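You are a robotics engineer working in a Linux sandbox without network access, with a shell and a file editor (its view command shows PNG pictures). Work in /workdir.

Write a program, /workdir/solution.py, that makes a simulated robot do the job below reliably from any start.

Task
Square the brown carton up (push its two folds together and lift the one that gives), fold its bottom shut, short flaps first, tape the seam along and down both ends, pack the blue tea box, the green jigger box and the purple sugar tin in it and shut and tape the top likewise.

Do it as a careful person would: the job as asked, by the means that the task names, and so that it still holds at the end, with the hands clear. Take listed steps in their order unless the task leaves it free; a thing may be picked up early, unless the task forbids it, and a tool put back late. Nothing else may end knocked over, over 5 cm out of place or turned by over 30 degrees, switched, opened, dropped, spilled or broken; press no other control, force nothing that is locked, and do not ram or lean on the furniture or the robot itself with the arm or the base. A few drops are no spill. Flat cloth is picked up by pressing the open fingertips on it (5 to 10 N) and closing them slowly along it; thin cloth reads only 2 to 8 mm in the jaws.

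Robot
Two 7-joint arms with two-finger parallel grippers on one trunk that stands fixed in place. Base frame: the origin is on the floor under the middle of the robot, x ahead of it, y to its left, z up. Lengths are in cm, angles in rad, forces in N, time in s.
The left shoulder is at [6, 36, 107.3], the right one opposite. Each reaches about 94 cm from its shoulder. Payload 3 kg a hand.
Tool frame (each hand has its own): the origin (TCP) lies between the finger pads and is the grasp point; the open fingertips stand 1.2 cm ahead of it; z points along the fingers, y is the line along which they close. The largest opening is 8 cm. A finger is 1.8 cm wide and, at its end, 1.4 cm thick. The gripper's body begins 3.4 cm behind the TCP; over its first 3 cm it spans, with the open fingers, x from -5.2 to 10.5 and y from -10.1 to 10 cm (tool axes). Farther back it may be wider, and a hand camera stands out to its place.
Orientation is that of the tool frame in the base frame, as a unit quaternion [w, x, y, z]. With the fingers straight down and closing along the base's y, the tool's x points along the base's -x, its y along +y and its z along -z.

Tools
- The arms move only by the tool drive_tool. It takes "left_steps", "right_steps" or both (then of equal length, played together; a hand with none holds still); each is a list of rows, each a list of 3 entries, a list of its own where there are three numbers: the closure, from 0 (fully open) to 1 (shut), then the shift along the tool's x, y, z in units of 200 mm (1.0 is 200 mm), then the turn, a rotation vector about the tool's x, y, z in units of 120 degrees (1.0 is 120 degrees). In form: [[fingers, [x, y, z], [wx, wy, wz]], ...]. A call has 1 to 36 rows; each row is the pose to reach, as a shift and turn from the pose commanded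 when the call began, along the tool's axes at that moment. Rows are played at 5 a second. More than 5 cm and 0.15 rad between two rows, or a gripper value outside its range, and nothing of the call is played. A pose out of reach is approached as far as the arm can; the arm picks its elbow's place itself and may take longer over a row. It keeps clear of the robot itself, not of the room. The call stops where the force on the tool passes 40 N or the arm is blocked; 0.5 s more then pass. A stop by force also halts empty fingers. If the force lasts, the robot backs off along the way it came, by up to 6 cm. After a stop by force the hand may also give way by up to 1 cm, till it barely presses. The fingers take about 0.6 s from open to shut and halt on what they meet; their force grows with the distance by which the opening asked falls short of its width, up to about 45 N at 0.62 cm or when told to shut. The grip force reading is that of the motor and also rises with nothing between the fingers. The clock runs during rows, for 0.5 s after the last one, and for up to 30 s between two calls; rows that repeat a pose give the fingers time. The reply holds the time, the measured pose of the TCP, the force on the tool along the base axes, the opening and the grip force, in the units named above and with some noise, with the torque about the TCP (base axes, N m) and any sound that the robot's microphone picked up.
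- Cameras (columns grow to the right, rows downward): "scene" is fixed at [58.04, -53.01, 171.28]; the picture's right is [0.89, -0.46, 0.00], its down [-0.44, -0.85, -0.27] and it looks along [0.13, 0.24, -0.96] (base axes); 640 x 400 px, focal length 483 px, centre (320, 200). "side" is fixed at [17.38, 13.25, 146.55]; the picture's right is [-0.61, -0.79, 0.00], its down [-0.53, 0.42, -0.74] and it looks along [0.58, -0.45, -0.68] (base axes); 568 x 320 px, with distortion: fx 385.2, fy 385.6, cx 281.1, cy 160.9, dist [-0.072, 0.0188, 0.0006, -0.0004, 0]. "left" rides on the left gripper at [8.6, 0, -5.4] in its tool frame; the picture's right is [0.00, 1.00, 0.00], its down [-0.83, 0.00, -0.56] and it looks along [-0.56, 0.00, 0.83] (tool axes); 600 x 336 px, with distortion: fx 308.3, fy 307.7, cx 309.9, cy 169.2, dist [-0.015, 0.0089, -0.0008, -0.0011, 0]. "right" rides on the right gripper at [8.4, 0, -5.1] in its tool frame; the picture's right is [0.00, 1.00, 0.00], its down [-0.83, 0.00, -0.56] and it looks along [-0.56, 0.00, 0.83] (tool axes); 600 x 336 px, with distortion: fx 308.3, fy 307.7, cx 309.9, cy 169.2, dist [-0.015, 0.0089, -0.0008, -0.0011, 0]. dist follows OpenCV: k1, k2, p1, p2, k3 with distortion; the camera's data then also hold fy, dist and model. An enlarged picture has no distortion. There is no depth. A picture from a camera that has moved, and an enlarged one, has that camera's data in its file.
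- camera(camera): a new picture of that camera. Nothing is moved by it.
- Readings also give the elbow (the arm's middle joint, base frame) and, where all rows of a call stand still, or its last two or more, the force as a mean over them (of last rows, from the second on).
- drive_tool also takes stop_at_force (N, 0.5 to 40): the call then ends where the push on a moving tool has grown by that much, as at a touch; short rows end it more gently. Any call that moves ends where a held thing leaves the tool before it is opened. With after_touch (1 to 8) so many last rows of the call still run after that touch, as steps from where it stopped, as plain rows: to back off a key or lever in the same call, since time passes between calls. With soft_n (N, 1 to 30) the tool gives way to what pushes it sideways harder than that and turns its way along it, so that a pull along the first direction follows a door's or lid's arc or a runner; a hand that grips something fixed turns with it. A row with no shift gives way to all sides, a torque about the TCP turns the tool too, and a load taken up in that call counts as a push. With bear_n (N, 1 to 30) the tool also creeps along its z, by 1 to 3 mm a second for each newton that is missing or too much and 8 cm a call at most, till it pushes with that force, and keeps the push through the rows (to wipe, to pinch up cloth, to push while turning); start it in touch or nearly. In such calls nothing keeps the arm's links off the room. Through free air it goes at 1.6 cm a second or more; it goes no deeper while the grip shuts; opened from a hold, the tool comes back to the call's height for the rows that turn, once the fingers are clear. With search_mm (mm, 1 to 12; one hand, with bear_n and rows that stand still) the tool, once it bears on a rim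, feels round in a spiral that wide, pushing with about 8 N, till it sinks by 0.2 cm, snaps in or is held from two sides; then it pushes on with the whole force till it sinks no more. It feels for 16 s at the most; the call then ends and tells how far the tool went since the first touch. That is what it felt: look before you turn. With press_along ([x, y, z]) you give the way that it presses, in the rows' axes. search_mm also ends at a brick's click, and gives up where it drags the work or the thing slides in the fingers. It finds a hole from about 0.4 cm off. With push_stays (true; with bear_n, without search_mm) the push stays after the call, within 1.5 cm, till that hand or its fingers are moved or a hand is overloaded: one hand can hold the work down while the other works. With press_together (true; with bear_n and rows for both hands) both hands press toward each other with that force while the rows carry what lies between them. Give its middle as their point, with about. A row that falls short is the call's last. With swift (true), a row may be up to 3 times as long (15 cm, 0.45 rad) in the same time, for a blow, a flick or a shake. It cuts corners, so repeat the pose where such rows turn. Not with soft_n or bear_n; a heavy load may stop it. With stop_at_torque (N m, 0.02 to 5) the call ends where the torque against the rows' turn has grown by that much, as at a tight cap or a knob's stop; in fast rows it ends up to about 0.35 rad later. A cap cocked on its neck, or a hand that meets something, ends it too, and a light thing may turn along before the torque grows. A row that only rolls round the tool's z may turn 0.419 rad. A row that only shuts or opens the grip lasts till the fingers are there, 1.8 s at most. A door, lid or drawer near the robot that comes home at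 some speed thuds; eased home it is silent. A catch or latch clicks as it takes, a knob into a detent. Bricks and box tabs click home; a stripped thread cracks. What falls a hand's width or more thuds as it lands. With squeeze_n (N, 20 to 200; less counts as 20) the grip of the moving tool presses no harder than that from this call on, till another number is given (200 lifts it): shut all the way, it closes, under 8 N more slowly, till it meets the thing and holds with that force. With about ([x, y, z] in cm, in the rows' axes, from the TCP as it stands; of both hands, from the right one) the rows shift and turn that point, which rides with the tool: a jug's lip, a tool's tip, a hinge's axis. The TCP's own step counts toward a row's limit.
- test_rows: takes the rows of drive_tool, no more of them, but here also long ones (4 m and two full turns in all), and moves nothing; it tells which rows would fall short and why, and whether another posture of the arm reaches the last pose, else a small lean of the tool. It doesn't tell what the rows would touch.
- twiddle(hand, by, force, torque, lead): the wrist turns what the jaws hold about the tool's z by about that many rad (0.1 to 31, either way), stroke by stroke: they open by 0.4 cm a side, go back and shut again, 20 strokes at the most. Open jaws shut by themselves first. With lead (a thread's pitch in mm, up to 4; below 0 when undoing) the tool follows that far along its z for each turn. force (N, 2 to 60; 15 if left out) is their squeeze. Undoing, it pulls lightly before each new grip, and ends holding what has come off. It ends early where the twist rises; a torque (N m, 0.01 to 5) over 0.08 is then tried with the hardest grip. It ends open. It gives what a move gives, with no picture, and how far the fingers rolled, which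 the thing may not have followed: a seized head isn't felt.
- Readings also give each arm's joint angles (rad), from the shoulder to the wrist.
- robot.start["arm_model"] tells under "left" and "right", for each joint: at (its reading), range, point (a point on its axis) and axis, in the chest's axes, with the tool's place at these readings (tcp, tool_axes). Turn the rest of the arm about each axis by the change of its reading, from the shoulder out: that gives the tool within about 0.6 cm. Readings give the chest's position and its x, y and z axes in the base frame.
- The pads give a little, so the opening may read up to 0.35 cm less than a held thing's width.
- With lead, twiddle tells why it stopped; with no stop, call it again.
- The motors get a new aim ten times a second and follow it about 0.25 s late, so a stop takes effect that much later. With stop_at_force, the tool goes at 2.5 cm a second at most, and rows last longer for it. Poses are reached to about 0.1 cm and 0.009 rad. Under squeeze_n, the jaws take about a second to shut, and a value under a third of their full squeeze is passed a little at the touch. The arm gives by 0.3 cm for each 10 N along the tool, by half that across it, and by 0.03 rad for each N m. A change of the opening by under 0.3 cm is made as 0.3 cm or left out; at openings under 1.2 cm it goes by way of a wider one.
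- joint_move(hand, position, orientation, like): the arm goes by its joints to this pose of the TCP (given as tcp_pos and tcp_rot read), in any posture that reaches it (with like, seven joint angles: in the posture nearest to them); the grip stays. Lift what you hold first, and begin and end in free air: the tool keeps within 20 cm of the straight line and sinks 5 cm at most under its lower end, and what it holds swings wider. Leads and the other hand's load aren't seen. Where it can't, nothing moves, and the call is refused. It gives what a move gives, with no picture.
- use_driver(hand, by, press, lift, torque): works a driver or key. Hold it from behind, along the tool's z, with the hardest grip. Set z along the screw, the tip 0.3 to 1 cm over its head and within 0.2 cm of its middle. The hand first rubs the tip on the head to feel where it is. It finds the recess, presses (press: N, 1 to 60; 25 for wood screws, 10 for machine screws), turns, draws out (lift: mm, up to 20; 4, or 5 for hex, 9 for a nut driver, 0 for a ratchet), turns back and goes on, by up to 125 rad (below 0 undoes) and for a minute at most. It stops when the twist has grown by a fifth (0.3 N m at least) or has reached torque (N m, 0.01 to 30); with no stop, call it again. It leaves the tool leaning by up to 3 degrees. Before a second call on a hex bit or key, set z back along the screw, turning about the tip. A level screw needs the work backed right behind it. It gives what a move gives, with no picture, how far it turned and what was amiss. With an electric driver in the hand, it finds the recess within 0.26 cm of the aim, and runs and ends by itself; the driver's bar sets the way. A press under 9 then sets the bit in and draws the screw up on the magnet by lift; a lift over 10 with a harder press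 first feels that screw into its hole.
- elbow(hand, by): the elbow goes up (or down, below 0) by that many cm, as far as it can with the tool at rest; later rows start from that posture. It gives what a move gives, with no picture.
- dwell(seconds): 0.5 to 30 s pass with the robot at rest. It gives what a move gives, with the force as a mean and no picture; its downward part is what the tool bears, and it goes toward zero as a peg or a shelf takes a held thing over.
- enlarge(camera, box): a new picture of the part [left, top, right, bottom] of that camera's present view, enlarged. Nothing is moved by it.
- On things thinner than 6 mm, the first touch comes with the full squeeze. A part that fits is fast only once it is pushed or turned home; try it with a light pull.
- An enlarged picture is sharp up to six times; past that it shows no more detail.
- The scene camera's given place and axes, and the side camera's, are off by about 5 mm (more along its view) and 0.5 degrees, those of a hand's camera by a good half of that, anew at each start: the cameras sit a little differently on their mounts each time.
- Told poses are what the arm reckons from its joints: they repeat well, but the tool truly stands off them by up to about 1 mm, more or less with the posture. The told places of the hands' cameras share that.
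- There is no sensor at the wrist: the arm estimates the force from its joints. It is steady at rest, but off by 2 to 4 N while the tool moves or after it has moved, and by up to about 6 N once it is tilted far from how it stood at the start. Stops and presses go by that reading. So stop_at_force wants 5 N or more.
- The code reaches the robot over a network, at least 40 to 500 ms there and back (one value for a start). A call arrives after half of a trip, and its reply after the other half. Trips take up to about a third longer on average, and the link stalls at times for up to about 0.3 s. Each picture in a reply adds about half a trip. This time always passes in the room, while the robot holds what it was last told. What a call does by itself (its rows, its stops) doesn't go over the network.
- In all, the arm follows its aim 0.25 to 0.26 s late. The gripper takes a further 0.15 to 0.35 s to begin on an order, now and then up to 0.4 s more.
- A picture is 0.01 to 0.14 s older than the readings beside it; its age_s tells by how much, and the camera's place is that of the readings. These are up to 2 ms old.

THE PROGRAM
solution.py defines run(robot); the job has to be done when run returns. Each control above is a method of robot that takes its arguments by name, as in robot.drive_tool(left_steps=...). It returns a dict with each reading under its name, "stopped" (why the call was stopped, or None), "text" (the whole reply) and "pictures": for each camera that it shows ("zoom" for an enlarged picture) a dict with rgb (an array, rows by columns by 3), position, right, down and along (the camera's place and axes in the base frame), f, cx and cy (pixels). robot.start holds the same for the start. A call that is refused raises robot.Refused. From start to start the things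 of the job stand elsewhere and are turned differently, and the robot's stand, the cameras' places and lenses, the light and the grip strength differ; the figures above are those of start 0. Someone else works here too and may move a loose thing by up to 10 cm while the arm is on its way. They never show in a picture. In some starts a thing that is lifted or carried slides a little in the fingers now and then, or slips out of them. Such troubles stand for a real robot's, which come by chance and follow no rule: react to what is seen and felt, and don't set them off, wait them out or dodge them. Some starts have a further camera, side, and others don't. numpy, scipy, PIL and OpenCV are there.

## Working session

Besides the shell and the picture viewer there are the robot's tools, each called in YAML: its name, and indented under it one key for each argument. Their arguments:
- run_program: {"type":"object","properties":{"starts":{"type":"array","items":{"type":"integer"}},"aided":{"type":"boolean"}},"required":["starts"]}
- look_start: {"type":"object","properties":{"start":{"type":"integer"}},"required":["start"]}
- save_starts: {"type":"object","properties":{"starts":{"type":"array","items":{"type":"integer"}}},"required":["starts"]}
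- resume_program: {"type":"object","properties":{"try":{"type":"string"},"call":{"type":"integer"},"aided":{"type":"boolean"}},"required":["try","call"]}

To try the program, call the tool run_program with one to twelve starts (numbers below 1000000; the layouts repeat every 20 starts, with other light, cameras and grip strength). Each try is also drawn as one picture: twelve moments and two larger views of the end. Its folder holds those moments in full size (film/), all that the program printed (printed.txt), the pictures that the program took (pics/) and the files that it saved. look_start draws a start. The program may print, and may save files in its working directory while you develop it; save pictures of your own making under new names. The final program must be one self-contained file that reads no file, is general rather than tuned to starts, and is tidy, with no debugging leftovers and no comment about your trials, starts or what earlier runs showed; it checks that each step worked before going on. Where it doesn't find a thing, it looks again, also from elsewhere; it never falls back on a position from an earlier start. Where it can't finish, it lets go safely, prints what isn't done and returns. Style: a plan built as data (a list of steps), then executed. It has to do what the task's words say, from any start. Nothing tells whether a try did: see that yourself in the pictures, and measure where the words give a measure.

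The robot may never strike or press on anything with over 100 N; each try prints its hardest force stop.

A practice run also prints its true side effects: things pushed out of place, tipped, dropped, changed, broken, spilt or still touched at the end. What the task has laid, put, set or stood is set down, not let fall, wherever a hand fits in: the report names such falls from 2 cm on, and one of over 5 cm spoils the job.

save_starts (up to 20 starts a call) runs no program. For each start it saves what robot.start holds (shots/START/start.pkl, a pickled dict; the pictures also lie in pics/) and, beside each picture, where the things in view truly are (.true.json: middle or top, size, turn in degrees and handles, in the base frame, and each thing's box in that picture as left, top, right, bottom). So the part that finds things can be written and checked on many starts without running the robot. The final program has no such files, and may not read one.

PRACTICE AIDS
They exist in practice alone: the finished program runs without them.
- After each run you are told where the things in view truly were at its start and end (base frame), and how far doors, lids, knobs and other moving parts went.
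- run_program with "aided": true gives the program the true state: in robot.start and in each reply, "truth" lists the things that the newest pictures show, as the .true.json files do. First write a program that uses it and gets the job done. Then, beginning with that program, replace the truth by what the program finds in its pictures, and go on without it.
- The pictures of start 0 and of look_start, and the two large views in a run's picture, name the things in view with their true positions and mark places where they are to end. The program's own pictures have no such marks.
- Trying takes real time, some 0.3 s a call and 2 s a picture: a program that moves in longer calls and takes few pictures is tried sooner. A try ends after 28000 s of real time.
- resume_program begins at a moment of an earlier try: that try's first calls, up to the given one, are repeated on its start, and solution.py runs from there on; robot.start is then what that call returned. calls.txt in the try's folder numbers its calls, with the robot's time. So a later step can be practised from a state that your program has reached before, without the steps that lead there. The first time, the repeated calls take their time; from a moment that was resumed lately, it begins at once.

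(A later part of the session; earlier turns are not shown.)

```bash
cd /workdir && cat prog/d_job.py | sed -n 1,520p
```

```text
# ---------------------------------------------------------------- poses of the hands

def clasp(side, middle, across, half, gap, roll):
    """One of two hands whose fingertips press opposite walls, rolled about the line between them."""
    slope = 13 * cosd(roll)
    out = half + gap + TIP * cosd(slope) + TIP_HALF * abs(sind(slope))
    return (middle + side * across * out + rot(across, -roll) @ Z * TIP * sind(slope),
            facing(side, across, slope, 1, roll))


class Flaps:
    """A pair of opposite flaps, one for each hand. Their angle is 0 when upright and 90 when shut."""

    def __init__(self, carton, top, pair):
        self.span, depth = FLAPS[pair]
        self.middle = carton.at(z=top - depth)
        self.across = carton.ex if pair == 'short' else -carton.ey

    def axes(self, side, angle):
        """The hinge, the way along the flap and the normal of its outer face."""
        out = side * self.across
        return self.middle + out * self.span, Z * cosd(angle) - out * sind(angle), Z * sind(angle) + out * cosd(angle)

    def on_face(self, side, angle, radius, slope, gap=0.0, camera=-1, face=1):
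        """Fingertips on the outer face (or the inner one, -1), this far from the hinge."""
        hinge, along, normal = self.axes(side, angle)
        R = facing(side, self.across, slope, camera)
        corner = vec(TIP_HALF * np.clip(-6 * face * (R[:, 0] @ normal), -1, 1), 0, TIP)
        return hinge + along * radius + face * normal * (BOARD / 2 + gap) - R @ corner, R

    def under_finger(self, side, angle, radius, gap=0.0):
        """One fingertip of an open hand on the outer face. The hand is in line with the seam and leans outward,
        so that it fits between the other two flaps."""
        hinge, along, normal = self.axes(side, angle)
        aside = np.cross(Z, self.across)
        lean = rot(aside, side * 20)
        corner = -side * self.across * (4 + TIP_THICK * np.interp(angle, (60, 80), (1, 0))) - Z * TIP
        return hinge + along * radius + normal * (BOARD / 2 + gap) - lean @ corner, lean @ frame(-Z, -aside)

    def on_edge(self, side, angle, slope, gap=0.0):
        """The sides of the fingers against the flap's end, the fingertips 2 cm below it."""
        hinge, along, normal = self.axes(side, angle)
        R = facing(side, self.across, slope, -1)
        return hinge + along * FLAP_LENGTH + normal * BOARD / 2 + R @ vec(TIP_HALF, 0, 2 - TIP) + side * self.across * gap, R


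def by_butt(gun, turn=0, pitch=0, lift=0.0, tilt=0):
    """A hand on the end of the tape gun's handle, which is raised about the nose by the pitch.
    The hand is turned against the gun, and tilts toward its nose."""
    place, length = gun.place, GUN_NOSE[0] - GUN_BUTT[0]
    p = gun.at(GUN_BUTT) + place.ex * length * (1 - cosd(pitch)) + Z * (length * sind(pitch) + lift + 0.3)
    return p, rot(place.ey, -tilt) @ upright(place.yaw + turn)


def clearance(points, blocks):
    """How far the points keep from things (place, size) that stand on the table."""
    gaps = [np.inf]
    for place, size in blocks:
        d = points - place.at(z=size[2] / 2)
        beyond = np.abs(np.column_stack([d @ place.ex, d @ place.ey, d[:, 2]])) - np.array(size) / 2
        gaps.append((np.linalg.norm(np.maximum(beyond, 0), axis=1) + np.minimum(beyond.max(axis=1), 0)).min())
    return min(gaps)


class Grasp:
    """A way of holding one of the things. Turn is the hand's yaw against the thing's, back its offset from the middle."""

    BODY = np.array([(x, y, -3.4) for x in (-3.2, 0, 3.2) for y in np.linspace(-10, 10, 11)]
                    + [(x, y, -3.4) for x in (-5.2, 6.7, 10.5) for y in (-2.1, 0, 2.1)])

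    def __init__(self, name, hand, turn, pitch=0, roll=0, back=0.0, depth=2.2, skew=0, slack=2.4):
        self.name, self.hand, self.turn, self.skew = name, hand, turn, skew
        self.pitch, self.roll, self.back, self.depth = pitch, roll, back, depth
        self.opening = min(8.0, SIZES[name][1] + slack + 0.12 * abs(skew) + 0.1 * abs(roll))
        self.closure = 1 - self.opening / 8

    def pose(self, place, held=False):
        """The hand's pose; once held, the thing has lined up with the pads."""
        yaw = place.yaw + self.turn
        p = place.at(z=SIZES[self.name][2] - self.depth + TIP * cosd(self.pitch) + 0.02 * abs(self.roll)) - heading(yaw) * self.back
        if held:
            return p, upright(yaw, self.pitch)
        return p - heading(yaw + 90) * 0.047 * self.roll, upright(yaw + self.skew, self.pitch, self.roll)

    def clear(self, place, blocks, held=False):
        """Whether the open hand keeps off the table and the other things."""
        p, R = self.pose(place, held)
        fingers = np.array([(x, side * (self.opening / 2 + out), z) for x in (-TIP_HALF, TIP_HALF) for side in (-1, 1)
                            for out, z in ((0, TIP), (TIP_THICK, TIP), (2.0, -1.0), (2.6, -3.4))])
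        body = p + self.BODY @ R.T
        points = np.vstack([body, p + fingers @ R.T])
        return (points[:, 2].min() > TABLE + 0.3 and clearance(points, blocks) > 0.4
                and (held or clearance(body, [(place, SIZES[self.name])]) > 0.3))


def moving_grasps(name):
    """Ways to take a thing wherever it stands, the plainest first."""
    round_thing = name == TIN
    ways = itertools.product(HANDS, range(0, 360, 20 if round_thing else 180), (0,) if round_thing else (0, -11, 11, -22, 22),
                             (0, -10, 10, -20, 20, -30, 30, 40, 48), (0, -9, 9, -17, 17), (0, 1) if round_thing else (0, -2, 2, 3))
    ways = [way for way in ways if not (round_thing and way[5] and way[3] < 30)]

    def awkwardness(way):
        hand, _, skew, pitch, roll, back = way
        return 45 * (hand == 'right') + 2 * abs(skew) + abs(pitch) + 2.5 * abs(roll) + 8 * abs(back)
    return (Grasp(name, hand, turn, pitch, roll, back, skew=skew)
            for hand, turn, skew, pitch, roll, back in sorted(ways, key=awkwardness))


def touches(name):
    """Ways to put the fingertips on top of a thing."""
    return (Grasp(name, hand, turn, pitch, back=back, depth=0, slack=-3.2)
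            for pitch, back in ((0, 0), (12, 0), (24, 0), (24, 0.8), (32, 0.8)) for hand in HANDS for turn in range(0, 360, 15))


def packing_grasps(name):
    """The hand stops at the rim. What goes to the carton's floor is held by its top, and with one end low."""
    if name == TIN:
        ways = [(turn, 0, 0, 0, 0.8) for turn in range(180, 540, 20)]
    elif name == BLUE:
        ways = [(turn, 24, roll, 2.7, 1.4) for roll in (0, -6, 6) for turn in (0, 180)]
    else:
        ways = [(turn, pitch, roll) for pitch in (0, 8, -8, 15, -15) for roll in (0, -6, 6) for turn in (0, 180)]
    return (Grasp(name, 'left', *way, slack=slack) for slack in (2.4, 1.4) for way in ways)


# ---------------------------------------------------------------- the job

class Bench:
    """Where the work is done: as near to the robot as the table's edge allows."""

    def __init__(self, edge):
        self.edge, x = edge, max(66.5, edge + 9)
        y = np.interp(x, (66.5, 72), (-9, -2))
        self.flat = Place(x, y - 4, -85)          # the flat carton's lower long wall, ex toward the fold that gives
        self.taping = Place(x, min(y, -6), -20)   # the standing carton, ex along its seam
        self.packing = Place(max(66.5, edge + 5), -9, -20)
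        self.aside = Place(x, 4, -20)             # out of the way of the right arm
        first = max(60, edge + 3.2)
        self.shelf = [Place(x, y, yaw) for y in (25, 22)
                      for xs in (np.linspace(first, min(first + 20, 83.7), 3), np.arange(first, 86, 0.5))
                      for yaw in (90, 270) for x in xs]
        self.relay = [Place(x + dx, y, yaw) for y in (0, 4, -4, 8, -8, 12) for dx in (0, -3, 3, 6) for yaw in range(0, 360, 45)]


UPRIGHT, SQUARE, SHUT = (0, 0), (88, 88), (90, 90)


class Job:
    """The steps of the job. Each begins and ends with the hands off the work, and raises Trouble if it fails."""

    def __init__(self, robot):
        self.rig = Rig(robot)
        self.sight = Sight(self.rig)
        self.failures = (Trouble, robot.Refused)
        self.bench = self.carton = self.gun = self.gun_home = self.held = None
        self.form, self.items, self.strips = FLAT, {}, collections.Counter()
        self.gun_tilt = self.gun_seat = self.gun_slid = self.gun_sunk = 0

    @property
    def top(self):
        return self.form.top

    @property
    def headroom(self):
        """A height at which a hand, and a box in it, pass over the carton and the things."""
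        return 14 if self.form == FLAT else self.top + 11

    # ---- looking

    def survey(self):
        sight = self.sight
        self.rig.rest()
        sight.edge = sight.search('table\'s edge', sight.table_edge)
        self.bench = Bench(sight.edge)
        self.items = {name: sight.item(sight.pictures, name) or sight.search(name, sight.item, name) for name in SIZES}
        self.carton = sight.flat(sight.pictures) or sight.search('flat carton', sight.flat)

    def close_in(self, approach, place, cm, degrees, what, finder, *arguments):
        """Brings the hands up to a thing and looks again from there, since it may have been moved meanwhile.
        Where the hands hide it, it has to be seen twice in the same place from elsewhere."""
        confirmed = False
        for _ in range(6):
            approach(place)
            seen = finder(self.sight.look(), *arguments, place)
            if seen.near(place, cm, degrees) if seen else confirmed:
                return seen or place
            found = seen or self.sight.search(what, finder, *arguments, place)
            place, confirmed = found, found.near(place, cm, degrees)
        raise Trouble('the %s does not stay where it is seen' % what)

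    def close_in_on_carton(self, approach, cm=1.2, degrees=5):
        def to(place):
            self.carton = place
            approach()
        self.carton = self.close_in(to, self.carton, cm, degrees, 'carton', self.sight.carton, self.form)

    def confirm(self, complaint, form, place=None):
        """Checks that the carton has come to this form and place."""
        place = place or self.carton
        if not self.looks_like(form, place):
            self.rig.rest()
            need(self.looks_like(form, place), complaint)
        self.form, self.carton = form, place
        self.carton = self.sight.carton(self.sight.pictures, form, place) or self.sight.search('carton', self.sight.carton, form, place)

    def looks_like(self, form, place):
        """Whether the pictures speak no more for the carton's old form, or for any one flap's old angle."""
        sight, old = self.sight, self.form
        place = sight.carton(sight.look(), form, place) or place
        if isinstance(old, Standing) and old.top == form.top and old != form:
            others = [form.with_flap(pair, k, angle).shape(place) for pair in FLAPS
                      for k, angle in enumerate(getattr(old, pair)) if angle != getattr(form, pair)[k]]
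        else:
            others = [old.shape(sight.carton(sight.pictures, old, self.carton) or self.carton)] * (old != form)
        return all(sight.prefers(sight.pictures, place, form.shape(place), other) > -0.4 for other in others)

    # ---- the three things

    def blocks(self, but):
        """All that stands on the table, but one thing."""
        if self.form == FLAT:
            carton = [(self.carton.shifted(SHORT_PANEL / 2), (32, 23.4, 1.2))]
        else:
            carton = [(self.carton, (31.5, 13, 11.5)), (self.carton, (19, 27, 11.5))]
        return carton + [(place, SIZES[name]) for name, place in self.items.items() if name != but]

    def choose(self, grasps, place, held=False):
        """The first of the grasps that is clear of other things and within reach, also from above."""
        rig = self.rig
        for grasp in grasps:
            arm, pose = rig.arm[grasp.hand], grasp.pose(place, held)
            if (arm.spare(*pose) > 0.5 and grasp.clear(place, self.blocks(grasp.name), held)
                    and all(arm.posture(*rig.above(grasp.hand, *pose, height)) is not None for height in (0, self.headroom))):
                return grasp
        return None

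    def hover(self, hand, p, R, closure, height, over):
        """Brings a hand above a pose, by a way that clears whatever is lower than `over`."""
        rig = self.rig
        now, turned = rig.aim[hand]
        if np.linalg.norm((p - now)[:2]) > 3 or np.linalg.norm(rotvec_of(turned.T @ R)) > 0.3:
            rig.rise([hand], over)
            rig.travel({hand: rig.above(hand, p, R, over)}, closure)
        rig.go(hand, p + Z * height, R, closure)

    def reach_for(self, name, grasps):
        """Brings a hand over a thing, ready for the first of the grasps that will do, and gives that grasp."""
        chosen = []

        def approach(place):
            self.items[name] = place
            grasp = self.choose(itertools.chain(chosen, grasps(name)), place)
            need(grasp, 'no hand can get at the %s' % name)
            chosen[:] = [grasp]
            self.rig.rest([h for h in HANDS if h != grasp.hand])
            self.hover(grasp.hand, *grasp.pose(place), grasp.closure, 5.5, self.headroom)
        self.items[name] = self.close_in(approach, self.items[name], 1.0, 8, name, self.sight.item, name)
        return chosen[0]

    def take(self, name, grasps):
        rig, grasp = self.rig, self.reach_for(name, grasps)
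        p, R = grasp.pose(self.items[name])
        with rig.retracing():
            rig.go(grasp.hand, p + Z * 4, R)
            rig.descend(grasp.hand, p, name)
        rig.jaws(grasp.hand, 1, squeeze_n=20)
        self.held = grasp
        self.check_hold()
        rig.shift(grasp.hand, Z * 3)
        self.check_hold()
        return grasp

    def room(self, name, place):
        """How far a thing would keep from all else, there."""
        length, width, _ = SIZES[name]
        outline = [place.at(x * length, y * width, 1) for x in np.linspace(-0.5, 0.5, 5) for y in (-0.5, 0, 0.5)]
        return clearance(np.array(outline), self.blocks(name))

    def slide(self, name):
        """Slides a thing that no hand can grasp to a freer and nearer place."""
        rig, touch = self.rig, self.reach_for(name, touches)
        place = self.items[name]
        p, R = touch.pose(place)

        def merit(way):
            *passing, last = (Place(*(place.c + way * share)[:2], place.yaw) for share in (0.3, 0.6, 1))
            possible = (all(self.room(name, spot) > 0 for spot in passing) and rig.arm[touch.hand].spare(p + way, R) > 0.5
                        and last.c[0] > self.bench.edge + 3 and last.c[1] < 30)
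            return possible, min(self.room(name, last), 3.5) - 0.1 * last.c[0]
        way = max((heading(yaw) * 6 for yaw in range(0, 360, 15)), key=merit)
        need(merit(way)[0], 'the %s is hemmed in' % name)
        rig.drag(touch.hand, p, 7, way)
        rig.rise([touch.hand], 12)
        self.items[name] = self.sight.search(name, self.sight.item, name, Place(*(place.c + way)[:2], place.yaw))

    def move_item(self, name):
        if self.choose(moving_grasps(name), self.items[name]):
            self.take(name, moving_grasps)
            self.set_down()
        else:
            self.slide(name)

    def check_hold(self):
        grasp = self.held
        if not 3.3 < self.rig.width(grasp.hand) < 6.8:
            self.held = None
            self.rig.jaws(grasp.hand, 0)
            raise Trouble('the %s is not in the fingers' % grasp.name)

    def set_down(self):
        """Sets the held thing on a free spot, or else back where it was."""
        rig, grasp = self.rig, self.held
        spot = self.free_spot(grasp)
        place = spot or self.items[grasp.name]
        p, R = grasp.pose(place, held=spot is not None)
        self.hover(grasp.hand, p, R, None, 2.2, self.headroom)
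        self.check_hold()
        rig.go(grasp.hand, p - Z * 0.5, step=0.25, stop_at_force=7)
        rig.jaws(grasp.hand, grasp.closure)
        self.held, self.items[grasp.name] = None, place
        rig.rise([grasp.hand], 12)

    def free_spot(self, grasp):
        """Where the held thing can be set down: on the left for good, or by the right hand for the left one."""
        name = grasp.name
        for spots, room in [(self.bench.shelf, 3.5), (self.bench.shelf, 2.8)] * (grasp.hand == 'left') + [(self.bench.relay, 3.5)]:
            for spot in (spot.shifted(turn=-grasp.turn) for spot in spots):
                if self.room(name, spot) > room and self.choose([grasp], spot, held=True) and self.choose(packing_grasps(name), spot):
                    return spot
        return None

    def aside(self, name):
        place = self.items[name]
        return place.c[1] > 20 and self.choose(packing_grasps(name), place) is not None

    def see_items(self):
        sight = self.sight
        self.rig.rest()
        sight.look()
        self.items = {name: sight.item(sight.pictures, name, place) or sight.search(name, sight.item, name, place)
                      for name, place in self.items.items()}

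    def make_room(self):
        """Sets the three things aside, in a row on the left; what only the right hand reaches is handed on."""
        for _ in range(10):
            if all(map(self.aside, self.items)):
                self.see_items()
            waiting = [name for name in self.items if not self.aside(name)]
            if not waiting:
                return
            ways = [self.choose(moving_grasps(name), self.items[name]) for name in waiting]
            ways = sorted(filter(None, ways), key=lambda g: (g.hand, -self.items[g.name].c[1]))
            self.move_item(ways[0].name if ways else waiting[0])
        raise Trouble('the things are still in the way')

    # ---- the flat carton

    def drag(self):
        """Slides the flat carton toward its place under the fingertips: one hand fetches it, two turn it."""
        rig, goal = self.rig, self.bench.flat.shifted(SHORT_PANEL / 2)
        far = self.carton.shifted(SHORT_PANEL / 2).distance(goal) > 4
        hands, spread = (('right',), 0) if far else (HANDS, 9)
        turn = 0 if far else np.clip(wrap(goal.yaw - self.carton.yaw), -50, 50)

        def pose(hand, share, height):
            out = SIDE[hand] * heading(-90 + turn * (share - 0.5))
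            p = self.carton.shifted(SHORT_PANEL / 2).toward(goal, share).at(z=TIP + height) + out * spread
            return rig.within_reach(hand, p, upright(bearing(out), 0 if far else -12))

        def approach():
            rig.rest([h for h in HANDS if h not in hands])
            rig.rise(hands, 14)
            rig.travel({h: pose(h, 0, 12) for h in hands}, 0.5)
            rig.play({h: [pose(h, 0, 4)] for h in hands})
        self.close_in_on_carton(approach, 2, 8)
        rig.play({h: [pose(h, 0, 1.9)] for h in hands}, step=1.0)
        free = rig.forces()
        rig.play({h: [pose(h, 0, 0.65)] for h in hands}, step=0.25)
        sunk = rig.bear(hands, -Z, free, 9)
        rig.play({h: [pose(h, k, 0.65 - sunk[h]) for k in np.linspace(0, 1, 16)] for h in hands}, step=1.5)
        rig.rise(hands, 20)
        expected = Place(*goal.c[:2], self.carton.yaw + turn).shifted(-SHORT_PANEL / 2)
        self.carton = self.sight.search('flat carton', self.sight.flat, expected)

    def lay_out(self):
        for _ in range(9):
            if self.carton.near(self.bench.flat, 2.5, 7):
                return
            self.drag()
        raise Trouble('the flat carton does not follow the fingers')

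    def fold_pose(self, side, opened, press=0.0, lift=0.0, lean=None, roll=None):
        """A hand at one fold of the carton, whose walls are opened by this angle while it rolls on its lower edge."""
        if roll is None:
            level = bearing((LONG_PANEL + SHORT_PANEL * cosd(opened), SHORT_PANEL * sind(opened)))
            roll = level * np.interp(opened, (12, 50), (0, 1)) + np.interp(opened, (100, 148), (0, 15))
        if side < 0:
            x, z = LONG_PANEL * (0.5 - cosd(roll)), LONG_PANEL * sind(roll)
            lean = np.interp(opened, (30, 110, 148), (0, 28, 39)) if lean is None else lean
        else:
            x, z = LONG_PANEL / 2 + SHORT_PANEL * cosd(opened - roll), SHORT_PANEL * sind(opened - roll)
            lean = np.interp(opened, (30, 110), (0, 10))
        R = rot(self.carton.ey, side * lean) @ frame(-Z, side * self.carton.ex)
        below = np.interp(opened, (15, 50), (0.27 if side < 0 else 0.65, 0.8))
        touch = vec(-TIP_HALF - BOARD * min(1, opened / 50), 0, TIP - below)
        return self.carton.at(x - side * press, 0, BOARD + z + lift) - R @ touch, R

    def squeeze(self, free):
        return np.mean([self.rig.push(h, -SIDE[h] * self.carton.ex, free) for h in HANDS])

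    def square_up(self):
        """Pushes the two folds together, lifts the one that gives and folds the walls on till they stay square."""
        rig = self.rig

        def approach():
            self.lay_out()
            rig.rise(HANDS, 14)
            rig.travel({h: self.fold_pose(SIDE[h], 2, -1.3, 13) for h in HANDS}, 0.35)
            rig.both(self.fold_pose, [(2, -1.3, 4)])
        approach()
        self.close_in_on_carton(approach)
        with rig.retracing():
            rig.both(self.fold_pose, [(2, -1.3, 2), (2, -1.3, 1.5)], step=1.0)
            free = rig.forces()
            rig.both(self.fold_pose, [(2, -1.3)], step=0.25)
            need(all(rig.push(h, -Z, free) < 8 for h in HANDS), 'a hand came down on the carton')
            press = 1.0
            for _ in range(4):
                rig.both(self.fold_pose, [(2, press)], step=0.25)
                lack = 33 - self.squeeze(free)
                if abs(lack) < 1.5:
                    break
                press += min(0.6, 0.038 * lack)
            need(lack < 10, 'the folds are not between the fingers')
            rig.both(self.fold_pose, [(a, np.interp(a, (6, 15, 30), (press, 0.9, 0.3))) for a in (*range(3, 13), *range(14, 31, 2))])
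            for angles in np.array_split((*range(33, 133, 3), 134, 136), 9):
                need(self.squeeze(free) < 20, 'the folds do not give')
                rig.both(self.fold_pose, [(a, np.interp(a, (30, 45), (0.3, 0))) for a in angles])
        rig.wait(12)
        rig.both(self.fold_pose, (132, 128, 124, 120))
        rig.both(self.fold_pose, [(120 - 24 * k, 0, 0, np.interp(k, (0, 0.5, 1), (31, 40, 35)), 47.7 - 41.7 * k)
                                  for k in np.linspace(0.1, 1, 10)])
        rig.play({h: [(rig.aim[h][0] + SIDE[h] * self.carton.ex * (3 - SIDE[h]),)] for h in HANDS}, step=0.4)
        rig.play({h: [(rig.aim[h][0] * (1, 1, 0) + SIDE[h] * self.carton.ex * 3 + Z * (TABLE + 25),)] for h in HANDS})
        self.confirm('the carton has not opened', TUBE)

    # ---- the squared carton

    def grip_walls(self, pose, across):
        """Closes both hands, standing 1 cm off, on the walls."""
        rig = self.rig
        free = rig.forces()
        rig.both(pose, [-0.45], step=0.25)
        need(np.mean([rig.push(h, -SIDE[h] * across, free) for h in HANDS]) > 3, 'the carton is not between the hands')

    def stand_up(self):
        """Lifts the tube between the fingertips and stands it with the bottom flaps up."""
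        rig, goal = self.rig, Place(*self.bench.taping.c[:2], self.bench.flat.yaw)

        def pose(side, gap, turned=0, height=HALF_WIDTH):
            place = self.carton.toward(goal, turned / 90)
            middle = place.at(z=height) + rot(place.ex, -turned) @ (1.2 * Z - 1.5 * place.ey)
            return clasp(side, middle, place.ex, HALF_LENGTH, gap, turned - 25)

        def approach():
            rig.rise(HANDS, 25)
            rig.travel({h: (self.carton.at(SIDE[h] * 19, 0, 25), facing(SIDE[h], self.carton.ex, 55, 1)) for h in HANDS}, 0.35)
            rig.both(pose, [(4, 0, 12), (3.5, 0, HALF_WIDTH)])
        self.close_in_on_carton(approach)
        with rig.retracing():
            rig.both(pose, [1.2], step=1.0)
            self.grip_walls(pose, self.carton.ex)
            rig.both(pose, [(-0.45, a, min(15, 10 + a / 6)) for a in range(0, 91, 6)] + [(-0.45, 90, 12.3)], step=2)
        rig.both(pose, [(-0.45, 90, 11.7), (1, 90, 11.7)], step=0.25)
        rig.both(pose, [(5, 90, 13)])
        rig.play({h: [(goal.at(SIDE[h] * 19, 0, 27), facing(SIDE[h], goal.ex, 40, 1))] for h in HANDS})
        self.confirm('the carton does not stand', Standing(BOTTOM_UP, UPRIGHT, UPRIGHT), goal)

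    def flaps(self, pair):
        """The flaps as the hands work on them: those of the top a little off their middles, within easier reach."""
        nearer = (0, 0) if self.top != TOP_UP else (0, -3) if pair == 'short' else (-3.5, 0)
        return Flaps(self.carton.shifted(*nearer), self.top, pair)

    def fold_short_flaps(self, pose, sure, deepest):
        """Folds them far past square and holds them there, so that they spring back to about level.
        Beyond the sure angle a flap may meet what is packed, so each hand goes on only while it finds room."""
        rig, angles = self.rig, dict.fromkeys(HANDS, sure)
        free = rig.forces()
        with rig.retracing():
            rig.both(pose, np.linspace(0, sure, 30))
            for _ in range((deepest - sure) // 4):
                angles = {h: a + 4 * (np.linalg.norm(rig.force(h) - free[h]) < 12) for h, a in angles.items()}
                rig.play({h: [pose(SIDE[h], a)] for h, a in angles.items()})
        rig.wait(15)
        rig.both(pose, range(sure, 30, -10))
        self.draw_back()
        self.confirm('a short flap has not stayed down', self.form._replace(short=SQUARE))

    def fold_bottom_short_flaps(self):
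        def pose(side, angle, gap=0):
            radius = np.interp(angle, (0, 45, 90, 120, 159), (4.5, 3.8, 2.5, 2.7, 4.1))
            return self.flaps('short').under_finger(side, angle, radius, gap)
        self.come_down(lambda side: pose(side, 0, 2), 0)
        self.fold_short_flaps(pose, 141, 153)

    def turn_carton(self):
        """Turns the carton on the table by one of its long flaps, so that the tape gun can follow its seam."""
        rig, goal = self.rig, self.bench.taping

        def pose(share, lift):
            place = self.carton.toward(goal, share)
            return place.at(0, -FLAPS['long'][0], self.top + 4.9 + lift), upright(place.yaw)

        def approach():
            rig.rest(['left'])
            rig.rise(['right'], self.top + 13)
            rig.travel({'right': pose(0, 8)}, 0.5)
```

```bash
cd /workdir && cat prog/d_job.py | sed -n 520,1040p
```

```text
            rig.travel({'right': pose(0, 8)}, 0.5)
            rig.go('right', *pose(0, 4.5))
        self.close_in_on_carton(approach)
        with rig.retracing():
            rig.go('right', *pose(0, 3.5))
            rig.descend('right', pose(0, 0)[0], 'flap')
            rig.jaws('right', 1, 5, squeeze_n=20)
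            need(0.1 < rig.width('right') < 0.8, 'the flap is not in the fingers')
            rig.play({'right': [pose(k, 0.1) for k in np.linspace(0, 1, 14)]})
        rig.jaws('right', 0.5, 4)
        rig.go('right', *pose(1, 8))
        self.carton = self.sight.search('carton', self.sight.carton, self.form, goal)
        need(self.carton.near(goal, 2.5, 7), 'the carton has not turned along')

    def come_down(self, pose, closure):
        """Brings both hands over the carton's flaps and then down to their first poses."""
        rig = self.rig

        def approach():
            rig.rise(HANDS, self.top + 11)
            rig.travel({h: rig.above(h, *pose(SIDE[h]), self.top + 11) for h in HANDS}, closure)
        self.close_in_on_carton(approach)
        rig.play({h: [rig.above(h, *pose(SIDE[h]), self.top + 9.5), pose(SIDE[h])] for h in HANDS}, step=2.5)

    def draw_back(self):
        """Takes both hands up over the flaps and apart."""
        rig = self.rig
        rig.rise(HANDS, self.top + 11)
        rig.play({h: [(rig.aim[h][0] - SIDE[h] * 9 * Y,)] for h in HANDS})

    def fold_top_short_flaps(self):
        """Pushes them up by their ends, since a push from below would lift the carton, and then folds them in."""
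        def at_end(side, angle, gap=0):
            return self.flaps('short').on_edge(side, angle, np.interp(angle, (-50, -10), (88, 75)), gap)

        def on_face(side, angle):
            return self.flaps('short').on_face(side, angle, np.interp(angle, (0, 45, 90, 130, 159), (4.6, 4, 3, 2.8, 3.2)), 72)
        self.come_down(lambda side: at_end(side, -70, 1.5), 0.7)
        self.rig.both(at_end, range(-70, -9, 5))
        self.fold_short_flaps(on_face, 124, 156)

    def on_long_flap(self, side, angle, gap=0):
        radius, slope = np.interp(angle, (0, 45, 90), (5.3, 4.5, 3.1)), np.interp(angle, (0, 60), (72, 50))
        return self.flaps('long').on_face(side, angle, radius, slope, gap)

    def press_long_flaps(self, hands):
        rig, free = self.rig, self.rig.forces()
        for first in (0, 35, 70):
            rig.both(self.on_long_flap, range(first, min(first + 31, 96), 5), hands)
            need(all(np.linalg.norm(rig.force(h) - free[h]) < 25 for h in hands), 'a long flap is jammed')

    def leave_long_flaps(self, resting):
        self.rig.wait(10)
        self.rig.both(self.on_long_flap, range(90, 20, -10))
        self.draw_back()
        self.confirm('a long flap has not stayed folded', self.form._replace(long=(resting, resting)))

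    def fold_bottom_long_flaps(self):
        self.come_down(lambda side: self.on_long_flap(side, 0, 2), 0.1)
        with self.rig.retracing():
            self.press_long_flaps(HANDS)
        self.leave_long_flaps(53)

    def fold_top_long_flaps(self):
        """The near short flap stands too high over the tin, so the left hand holds it down till the first long flap
        lies over it. While one hand folds, the other one bears on the carton, which would slide away."""
        rig = self.rig

        def on_near_end(lift):
            return Flaps(self.carton.shifted(-6.8), self.top, 'long').on_face(-1, 90, 2.0, 70, lift - 0.4)

        def at_end(side, angle=-92, gap=3):
            return self.flaps('long').on_edge(side, angle, np.interp(angle, (-50, -20), (52, 75)), gap)

        def fold(hand):
            rig.both(at_end, [(angle, 0) for angle in range(-92, -9, 4)], [hand])
            self.press_long_flaps([hand])
        self.come_down(lambda side: at_end(side) if side > 0 else on_near_end(4), 0.55)
        free = rig.forces()
        with rig.retracing():
            rig.go('left', *on_near_end(-0.3), step=0.4)
            rig.bear(['left'], -Z, free, 15)
            fold('right')
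            rig.bear(['right'], -Z, free, 14)
            rig.play({'left': [on_near_end(6), rig.above('left', *at_end(-1), self.top + 7), at_end(-1)]}, step=2.5)
            fold('left')
        self.leave_long_flaps(39)

    def carry(self, goal, form, roll, along=0.0):
        """Lifts the carton between the fingertips, rolls it by this angle on the way, and sets it down."""
        rig = self.rig
        first, last = (5.85 if top == TOP_UP else 11.0 for top in (self.top, form.top))

        def pose(side, gap, share=0, height=first, rolled=None):
            place = self.carton.toward(goal, share)
            return clasp(side, place.at(along, 0, height), -place.ey, HALF_WIDTH, gap, roll * (share - 1) if rolled is None else rolled)

        def over(place, hand, height, slope):
            return place.at(along, -SIDE[hand] * 16, height), facing(SIDE[hand], -place.ey, slope, 1)

        def approach():
            rig.rise(HANDS, self.top + 13)
            rig.travel({h: over(self.carton, h, self.top + 13, 60) for h in HANDS}, 0.35)
            rig.both(pose, [(8, 0, self.top + 7 - a / 45, -a) for a in range(0, roll + 1, 30)] + [4])
        self.close_in_on_carton(approach)
        with rig.retracing():
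            rig.both(pose, [1.2], step=1.0)
            self.grip_walls(pose, -self.carton.ey)
            rig.both(pose, [(-0.45, k, 15.5 if roll else last + 0.4) for k in np.linspace(0, 1, 25)] + [(-0.45, 1, last + 0.65)], step=2)
        rig.both(pose, [(-0.45, 1, last), (1, 1, last)], step=0.25)
        rig.both(pose, [(5, 1, last + 2.2)])
        rig.play({h: [over(goal, h, form.top + 13, 50)] for h in HANDS})
        self.confirm('the carton does not stand as it should', form, goal)

    def turn_over(self):
        self.carry(self.bench.packing, Standing(TOP_UP, UPRIGHT, UPRIGHT), 180)

    def move_carton(self, purpose):
        goal = getattr(self.bench, purpose)
        self.carton = self.sight.search('carton', self.sight.carton, self.form, self.carton)
        if not self.carton.near(goal, 2.5, 6):
            self.carry(goal, self.form, 0, -4)

    def splay_flaps(self, pair, bend):
        """Bends two top flaps outward till they stay out, so that a hand can come down to the rim."""
        rig = self.rig

        def pose(side, angle, gap=0):
            slope = np.interp(angle, (0, 90), (84, 88) if pair == 'short' and side > 0 else (72, 85))
            radius = np.interp(angle, (0, 60, 90, 140), (5, 4.4, 3.5, 3))
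            return self.flaps(pair).on_face(side, -angle, radius, slope, gap, face=-1)
        self.come_down(lambda side: pose(side, 0, 0.8), 0.7 if pair == 'short' else 0.5)
        with rig.retracing():
            rig.both(pose, range(0, bend + 1, 5))
        rig.wait(10)
        rig.both(pose, range(bend - 10, 25, -10))
        self.draw_back()
        self.confirm('a %s flap has not stayed out' % pair, self.form._replace(**{pair: (-0.58 * bend,) * 2}))

    def packed(self, name):
        return self.sight.inside(self.sight.look(), name, self.carton) > 5.5

    def pack(self, name, along):
        """Sets a thing into the carton, this far along the seam from its middle."""
        rig = self.rig
        rig.rest(['right'])
        if not self.packed(name):
            self.items[name] = self.sight.search(name, self.sight.item, name, self.items[name])
            for _ in range(3):
                if not self.choose(packing_grasps(name), self.items[name]):
                    self.move_item(name)
            self.lower_in(self.take(name, packing_grasps), along)
            need(self.packed(name), 'the %s is not in the carton' % name)
        del self.items[name]

    def lower_in(self, grasp, along):
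        rig = self.rig

        def pose(height):
            yaw = self.carton.yaw + (180 if grasp.name == TIN else 90)
            return self.carton.at(along, 0, self.top + height) - heading(yaw) * 0.6 * grasp.back, upright(yaw)

        def approach():
            rig.rise(['left'], self.top + 11)
            rig.travel({'left': pose(11)})
            self.check_hold()
        self.close_in_on_carton(approach)
        with rig.retracing():
            rig.go('left', *pose(6))
            rig.go('left', *pose(-3.65), step=0.5, stop_at_force=10)
            need(rig.pose('left')[0][2] < TABLE + self.top - 1, 'the %s does not go into the carton' % grasp.name)
        width = rig.width('left')
        rig.jaws('left', 1 - (width + 0.15) / 8, 5)
        rig.jaws('left', 1 - (width + 0.9) / 8)
        self.held = None
        rig.rise(['left'], self.top + 9)

    # ---- the tape

    def gun_pose(self, point, where, axes):
        """The right hand's pose that brings a point of the gun to this place, with the gun's axes so."""
        R = axes * (-1, 1, -1) @ rot(Y, self.gun_tilt)
        return where + axes @ (GUN_GRASP - X * self.gun_sunk - point) - R[:, 2] * self.gun_slid, R

    def gun_grasp(self, gun):
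        """From above, leaning a little where the reach demands it, be it there or at the gun's own place."""
        self.gun_slid = self.gun_sunk = 0
        for self.gun_tilt in (0, -4, -8, -12):
            poses = [self.gun_pose(GUN_MIDDLE, g.middle, g.axes) for g in (gun, self.gun_home)]
            if all(self.rig.arm['right'].spare(*pose) > 1 for pose in poses):
                break
        return poses[0]

    def roller(self, x, z, lean, y=0):
        """The right hand's pose with the roller at x along the seam and z over the shut flaps, the handle leaning ahead."""
        carton = self.carton
        axes = rot(carton.ey, -lean) @ np.column_stack([-Z, carton.ex, -carton.ey])
        return self.gun_pose(GUN_ROLLER, carton.at(x, y, self.top + z), axes)

    def gun_way(self, gun):
        """The way of the held gun from the table to upright. Its nose stays down till the handle is steep:
        lifted level, it would twist in the fingers."""
        start, end = gun.place.shifted(*GUN_NOSE[:2]), Place(max(69, self.bench.edge + 9), -53, -92)
        stations = [(start.toward(end, k), 68 * max(0, k - 0.25) / 0.75, 0.15) for k in np.linspace(0, 1, 21)]
        stations += [(end, 68, 4), (end.shifted(turn=-8), 80, 4), (Place(end.c[0], -42, -110), 90, 4)]
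        return [self.gun_pose(GUN_NOSE, nose.at(z=height), rot(Z, nose.yaw) @ rot(Y, pitch)) for nose, pitch, height in stations]

    def holds_gun(self):
        return self.held is None and self.rig.closure['right'] == 1 and self.rig.width('right') > 1.5

    def check_gun(self):
        need(self.holds_gun(), 'the tape gun is not in the fingers')

    def close_in_on_gun(self, pose, closure):
        """Brings the right hand over the pose that goes with the gun's place, and gives that pose."""
        side = self.gun.side

        def approach(gun):
            need(gun.side == side, 'the tape gun has turned over')
            self.hover('right', *pose(gun), closure, 6, 27)
        self.gun = self.close_in(approach, self.gun, 1.2, 7, 'tape gun', self.sight.gun)
        return pose(self.gun)

    def grip_handle(self, pose, squeeze):
        rig = self.rig
        p, R = self.close_in_on_gun(pose, 0.3)
        with rig.retracing():
            rig.go('right', p + Z * 4.5, R)
            rig.descend('right', p, 'tape gun')
            rig.jaws('right', 1, 6, squeeze_n=squeeze)
            need(abs(rig.width('right') - HANDLE_WIDTH) < 0.5, 'the handle is not between the fingers')

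    def tumble(self, gun):
        """The way to tip a gun that stands on edge. It tumbles on, so it is sent toward the table's free middle,
        if possible onto its side plate."""
        off = gun.at(GUN_ROLL) - vec((self.bench.edge + 95) / 2, -53, 0)
        side = min((1, -1), key=lambda s: np.linalg.norm((off + s * 14 * gun.axes[:, 2]) * (1.3, 1, 0)) + 2 * s)
        return side * gun.axes[:, 2]

    def topple_gun(self):
        """Rolls the gun over under the fingertips, with the hand's camera at its low end."""
        rig, over = self.rig, self.tumble(self.gun)

        def on_rim(gun):
            low, aside = gun.place.yaw + 180 * (gun.pitch > 0), gun.axes[:, 2] * np.sign(gun.axes[:, 2] @ over)
            p = gun.at(GUN_ROLL) + aside * 1.8 + heading(low) + Z * (5.1 + TIP)
            _, R = rig.within_reach('right', p + aside * 9, upright(rig.arm['right'].nearest_yaw(p, low)))
            return rig.within_reach('right', p, R)
        p, _ = self.close_in_on_gun(on_rim, 1)
        arc = ((1.6, 0.1), (3.5, -0.1), (5.5, -0.6), (7.5, -1.6), (9, 0))
        rig.drag('right', p, 7, *(over * along + Z * up for along, up in arc))

    def pull_gun(self):
        """Draws a gun that lies too far off, or too near the carton, toward a free spot under the fingertips.
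        The farther it lies, the more the hand leans and the nearer to the roll's edge it presses.
        On edge it would only rock if drawn lengthwise, so then it is drawn over sideways."""
        rig, arm = self.rig, self.rig.arm['right']

        def on_roll(gun):
            top = vec(*gun.at(GUN_ROLL)[:2], gun.at(GUN_TAPE)[:, 2].max())
            out = unit((top - arm.shoulder) * (1, 1, 0))
            poses = [(top + Z * TIP - self.carton.ey * 3 * (not gun.on_edge), upright(self.carton.yaw - 90))]
            for lean, inset in ((12, 2.5), (24, 2.5), (24, 4.2), (32, 4.2), (40, 4.2), (48, 4.4)):
                R = upright(bearing(out), lean)
                poses.append((top - out * inset * (not gun.on_edge) - R @ vec(-TIP_HALF, 0, TIP), R))
            poses = [pose for pose in poses if arm.spare(*pose) > 0.5]
            need(poses, 'the tape gun lies out of reach')
            return poses[0]
        p, _ = self.close_in_on_gun(on_roll, 0.7)
        way = (vec(70, -50, 0) - self.gun.at(GUN_GRASP)) * (1, 1, 0)
        way[0] = max(way[0], self.bench.edge + 5.5 - self.gun.at(np.array([GUN_ROLL, GUN_GRASP]))[:, 0].min())
        if self.gun.on_edge and abs(unit(way) @ self.gun.axes[:, 2]) < 0.6:
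            way = self.tumble(self.gun) * 9
        rig.drag('right', p, 10, unit(way) * min(np.linalg.norm(way), 22))

    def swing_gun(self):
        """Lifts the gun by the end of its handle, where it swivels in a light grip, and lays it on its side plate."""
        rig, goal = self.rig, Gun(Place(max(72, self.bench.edge + 10), -56, -60))
        turn, flip = 180 * (cosd(self.gun.place.yaw - 200) < 0), self.gun.side == PLATE_UP
        self.grip_handle(lambda gun: rig.within_reach('right', *by_butt(gun, turn)), 20)
        try:
            rig.play({'right': [rig.within_reach('right', *by_butt(self.gun, turn, pitch)) for pitch in range(5, 71, 5)]}, step=2)
            rig.shift('right', Z * 5)
            turn += 180 * flip
            rig.travel({'right': by_butt(goal, turn, 70, 5)})
            rig.go('right', *by_butt(goal, turn, 70, 5, 52 * flip))
            free = rig.forces()
            for pitches in np.array_split(np.arange(70, -1, -2), 6):
                rig.play({'right': [by_butt(goal, turn, a, 0, flip * np.interp(a, (15, 60), (0, 52))) for a in pitches]}, step=1.0)
                need(rig.push('right', -Z, free) < 20, 'the tape gun does not swivel')
        finally:
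            rig.jaws('right', 0.3)

    def find_gun(self):
        """Looks for the gun, and sees to it that it lies on its side plate with the handle to hand."""
        rig, sight, arm = self.rig, self.sight, self.rig.arm['right']
        for _ in range(12):
            rig.rise(['right'], 30)
            rig.travel({'right': (sight.GUN_LOOKOUT, upright(180))}, 0.2)
            gun = self.gun = sight.search('tape gun', sight.gun, self.gun)
            self.gun_home = self.gun_home or gun
            handy = gun.side == PLATE_DOWN and -105 < wrap(gun.place.yaw) < 60
            if handy:
                reach = arm.spare(*self.gun_grasp(gun))
            else:
                reach = min(arm.spare(*by_butt(gun)) + 3, arm.spare(*by_butt(gun, pitch=70, lift=5)))
            beyond = gun.at(GUN_ROLL) - self.carton.c
            crowded = clearance(gun.at(np.array([GUN_ROLL] if gun.on_edge else [GUN_ROLL, GUN_BUTT])), self.blocks(None)) < 8
            if beyond[0] > 14 and beyond[1] > -14 and not self.carton.near(self.bench.aside, 5, 20):
                self.move_carton('aside')
            elif crowded or gun.at(GUN_ROLL)[0] > 84 and not handy:
                self.pull_gun()
            elif gun.on_edge:
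                self.topple_gun()
            elif reach < 0.5:
                self.pull_gun()
            elif not handy:
                self.swing_gun()
            else:
                return
        raise Trouble('the tape gun does not come to lie on its side plate')

    def take_gun(self):
        self.grip_handle(self.gun_grasp, 200)
        self.gun_seat = self.sight.handle_depth()
        self.rig.play({'right': self.gun_way(self.gun)}, step=2.5)
        self.check_gun()

    def slide_of_gun(self):
        """How far the gun has slid toward the fingertips since it was gripped."""
        return self.sight.handle_depth() - self.gun_seat

    def lay_gun_down(self):
        """Allows for a slide in the fingers: the camera tells how far outward, the touch on the table how far down."""
        rig, slid = self.rig, self.slide_of_gun()
        self.gun_slid = slid if 0.3 < slid < 4 else 0
        *_, landing, steep, steeper, hanging = self.gun_way(self.gun_home)
        rig.play({'right': [rig.above('right', *hanging, rig.aim['right'][0][2] - TABLE), hanging, steeper, steep]}, step=2.5)
        if not rig.go('right', *landing, step=0.5, stop_at_force=10):
            self.gun_sunk += (rig.aim['right'][0] - landing[0])[2] + 0.3
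        rig.play({'right': self.gun_way(self.gun_home)[-4::-1]}, step=2.0)
        rig.jaws('right', 0.3)
        rig.rest()

    def put_gun_back(self):
        """Sees that the gun lies in its place, and puts it there if it does not."""
        for _ in range(3):
            self.gun = self.sight.search('tape gun', self.sight.gun, self.gun_home)
            if self.gun.near(self.gun_home, 3.5, 20):
                return
            self.find_gun()
            self.take_gun()
            self.lay_gun_down()
        raise Trouble('the tape gun is not in its place')

    def hold_down(self, x, y, R):
        """Presses the long flaps shut with the left hand, which also keeps the carton from sliding.
        The fingers close as they sink, so that each keeps to its spot on a flap."""
        rig = self.rig

        def pose(angle, gap=0.0):
            opening = 2 * (FLAPS['long'][0] - 5.0 * sind(angle))
            return self.carton.at(x, y, self.top + TIP + 5.0 * cosd(angle) + gap), R, max(0, 1 - opening / 8)
        rig.rise(['left'], self.top + 10)
        rig.travel({'left': pose(33, 4.5)[:2]}, 0)
        rig.go('left', *pose(33, 2.5))
        free = rig.forces()
        rig.play({'left': [pose(angle) for angle in range(33, 86, 4)]}, step=0.7)
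        rig.go('left', *pose(90, -0.5), step=0.2)
        rig.bear(['left'], -Z, free, 16)

    def roll(self, stations, step=0.5):
        self.rig.play({'right': [self.roller(*station) for station in stations]}, step=step)
        self.check_gun()

    def press_along(self, way, steps, inward, free, force, give):
        """Rolls the gun along a face, and deeper wherever it presses too little for the tape to stick.
        A weak grip never comes up to the force, but presses hard enough as long as the gun keeps turning in it."""
        rig = self.rig
        for _ in range(steps):
            lack = force - rig.push('right', inward, free)
            rig.shift('right', way / steps + inward * np.clip(lack * give, 0, 0.4), step=0.5)
            self.check_gun()

    def shut_long_flaps(self):
        """Holds them shut at the near end, and sees where the carton stands then."""
        rig = self.rig

        def near_end():
            return rot(self.carton.ey, -12) @ upright(self.carton.yaw + 180)

        def approach():
            rig.rise(['left'], self.top + 10)
            rig.travel({'left': (self.carton.at(-7, 0, self.top + 10), near_end())}, 0.2)
        for _ in range(3):
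            self.close_in_on_carton(approach)
            self.hold_down(-7, 0, near_end())
            self.carton = self.sight.carton(self.sight.look(), self.form._replace(long=SHUT), self.carton) or self.carton
            if rig.pose('left')[0][2] < TABLE + self.top + TIP + 0.5:
                return
        raise Trouble('the long flaps do not shut')

    def tape_far_end(self):
        rig, inward = self.rig, -self.carton.ex
        self.roll([(14.5, 4.5 - self.top, 5, -14), (14, -4.6, 5, -7), (13.5, -4.6, 5)], 3)
        need(abs(self.slide_of_gun()) < 1, 'the tape gun has slid in the fingers')
        rig.sounds.clear()
        free = rig.forces()
        self.roll([(10.3, -4.6, 5)])
        self.press_along(0 * Z, 2, inward, free, 8, 0.1)
        self.press_along(5 * Z, 6, inward, free, 8, 0.1)
        rig.shift('right', 2.4 * Z, step=0.5)
        self.roll([(8.3, 2.8, 5)])
        need(rig.heard('rip'), 'the tape did not take on the carton')

    def tape_along(self):
        """The touch tells how far the roller is from the hand. The left hand makes way once the tape holds the flaps."""
        rig, carton, free = self.rig, self.carton, self.rig.forces()
        self.roll([(8.3, 1.5, 5)], 0.25)
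        rig.bear(['right'], -Z, free, 10, give=0.045, limit=1.7)
        self.gun_sunk += (rig.pose('right')[0] - self.roller(8.3, ROLLER_RADIUS, 5)[0])[2]
        self.press_along(-2.3 * carton.ex, 1, -Z, free, 10, 0.04)
        self.form = self.form._replace(long=SHUT)
        rig.shift('left', Z * 5)
        rig.shift('left', Z * 3 + carton.ey * 20)
        self.press_along(-14 * carton.ex, 7, -Z, free, 10, 0.04)
        self.roll([(-8, 1.0, 15), (-8, 1.0, 45)], 1)

    def tape_near_end(self):
        """The handle comes down to nearly level, so that it pushes along its length. Drawing away cuts the tape."""
        rig, carton = self.rig, self.carton
        self.hold_down(-1.5, 5, rot(carton.ex, -25) @ upright(carton.yaw - 90))
        self.roll([(-8.3, 0.6, 45), (-10.3, 0.3, 50), (-12.7, 0.3, 65), (-12.7, -1.3, 82)])
        free = rig.forces()
        self.roll([(-11.2, -1.3, 82)], 0.25)
        rig.bear(['right'], carton.ex, free, 8, give=0.06, limit=2)
        self.press_along(-3.6 * Z, 5, carton.ex, free, 8, 0.06)
        self.roll([(-13, -4.9, 78), (-21, -4.9, 35)], 0.8)
        need(rig.heard('snap'), 'the tape is not cut')
        self.roll([(-18, -3, 20, -11), (-4, 6 - self.top, 5, -19)], 4)
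        rig.shift('left', Z * 6)
        rig.shift('left', Z * 5 + carton.ey * 20)

    def taped(self):
        """Brings a hand's camera to each end of the carton, and checks the whole strip."""
        rig, sight = self.rig, self.sight
        carton = self.carton = sight.search('carton', sight.carton, self.form, self.carton)
        unshaded = sight.pictures
        views = {'left': (carton.at(-21, 3), upright(carton.yaw + 165, -20)),
                 'right': (carton.at(14.2, -6.2), upright(carton.yaw - 55, -8))}
        rig.rise(HANDS, self.top + 11)
        rig.travel({h: rig.above(h, *views[h], self.top + 11) for h in HANDS}, 0)
        pictures = unshaded + sight.look()
        rig.rest()
        return sight.taped(pictures, carton, self.top)

    def tape_seam(self):
        if not self.holds_gun():
            if self.form.long == SHUT and self.taped():
                return
            self.find_gun()
            self.move_carton('taping')
            self.take_gun()
        self.shut_long_flaps()
        self.tape_far_end()
        self.tape_along()
        self.tape_near_end()
        self.strips[self.top] += 1
        self.lay_gun_down()
        if not self.taped():
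            need(self.strips[self.top] > 1, 'the tape has a gap')
            print('Two strips were felt and heard to go on, though they do not show everywhere.')

    def clear_hands(self):
        self.rig.rest()

    def let_go(self):
        """Puts down what is held and takes the hands away."""
        rig = self.rig
        if self.held:
            self.set_down()
        if self.holds_gun():
            rig.rise(['left'], self.top + 10)
            rig.rest(['left'])
            rig.shift('right', Z * 2 + unit((rig.aim['right'][0] - self.carton.c) * (1, 1, 0)) * 2)
            rig.rise(['right'], self.top + 26)
            self.lay_gun_down()
        rig.rest()


PLAN = [
    ('find the carton and the things', Job.survey),
    ('set the things aside', Job.make_room),
    ('square the carton up', Job.square_up),
    ('stand the carton bottom up', Job.stand_up),
    ('fold the bottom\'s short flaps', Job.fold_bottom_short_flaps),
    ('turn the bottom\'s seam ahead', Job.turn_carton),
    ('fold the bottom\'s long flaps', Job.fold_bottom_long_flaps),
    ('tape the bottom', Job.tape_seam),
    ('put the tape gun back', Job.put_gun_back),
    ('bring the carton within easy reach', Job.move_carton, 'packing'),
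    ('turn the carton over', Job.turn_over),
    ('bend the top\'s long flaps out', Job.splay_flaps, 'long', 135),
    ('bend the top\'s short flaps out', Job.splay_flaps, 'short', 110),
    ('pack the blue tea box', Job.pack, BLUE, 0.6),
    ('pack the green jigger box', Job.pack, GREEN, 0),
    ('pack the purple sugar tin', Job.pack, TIN, -5.75),
    ('fold the top\'s short flaps', Job.fold_top_short_flaps),
    ('fold the top\'s long flaps', Job.fold_top_long_flaps),
    ('tape the top', Job.tape_seam),
    ('put the tape gun back again', Job.put_gun_back),
    ('clear the hands', Job.clear_hands),
]
```

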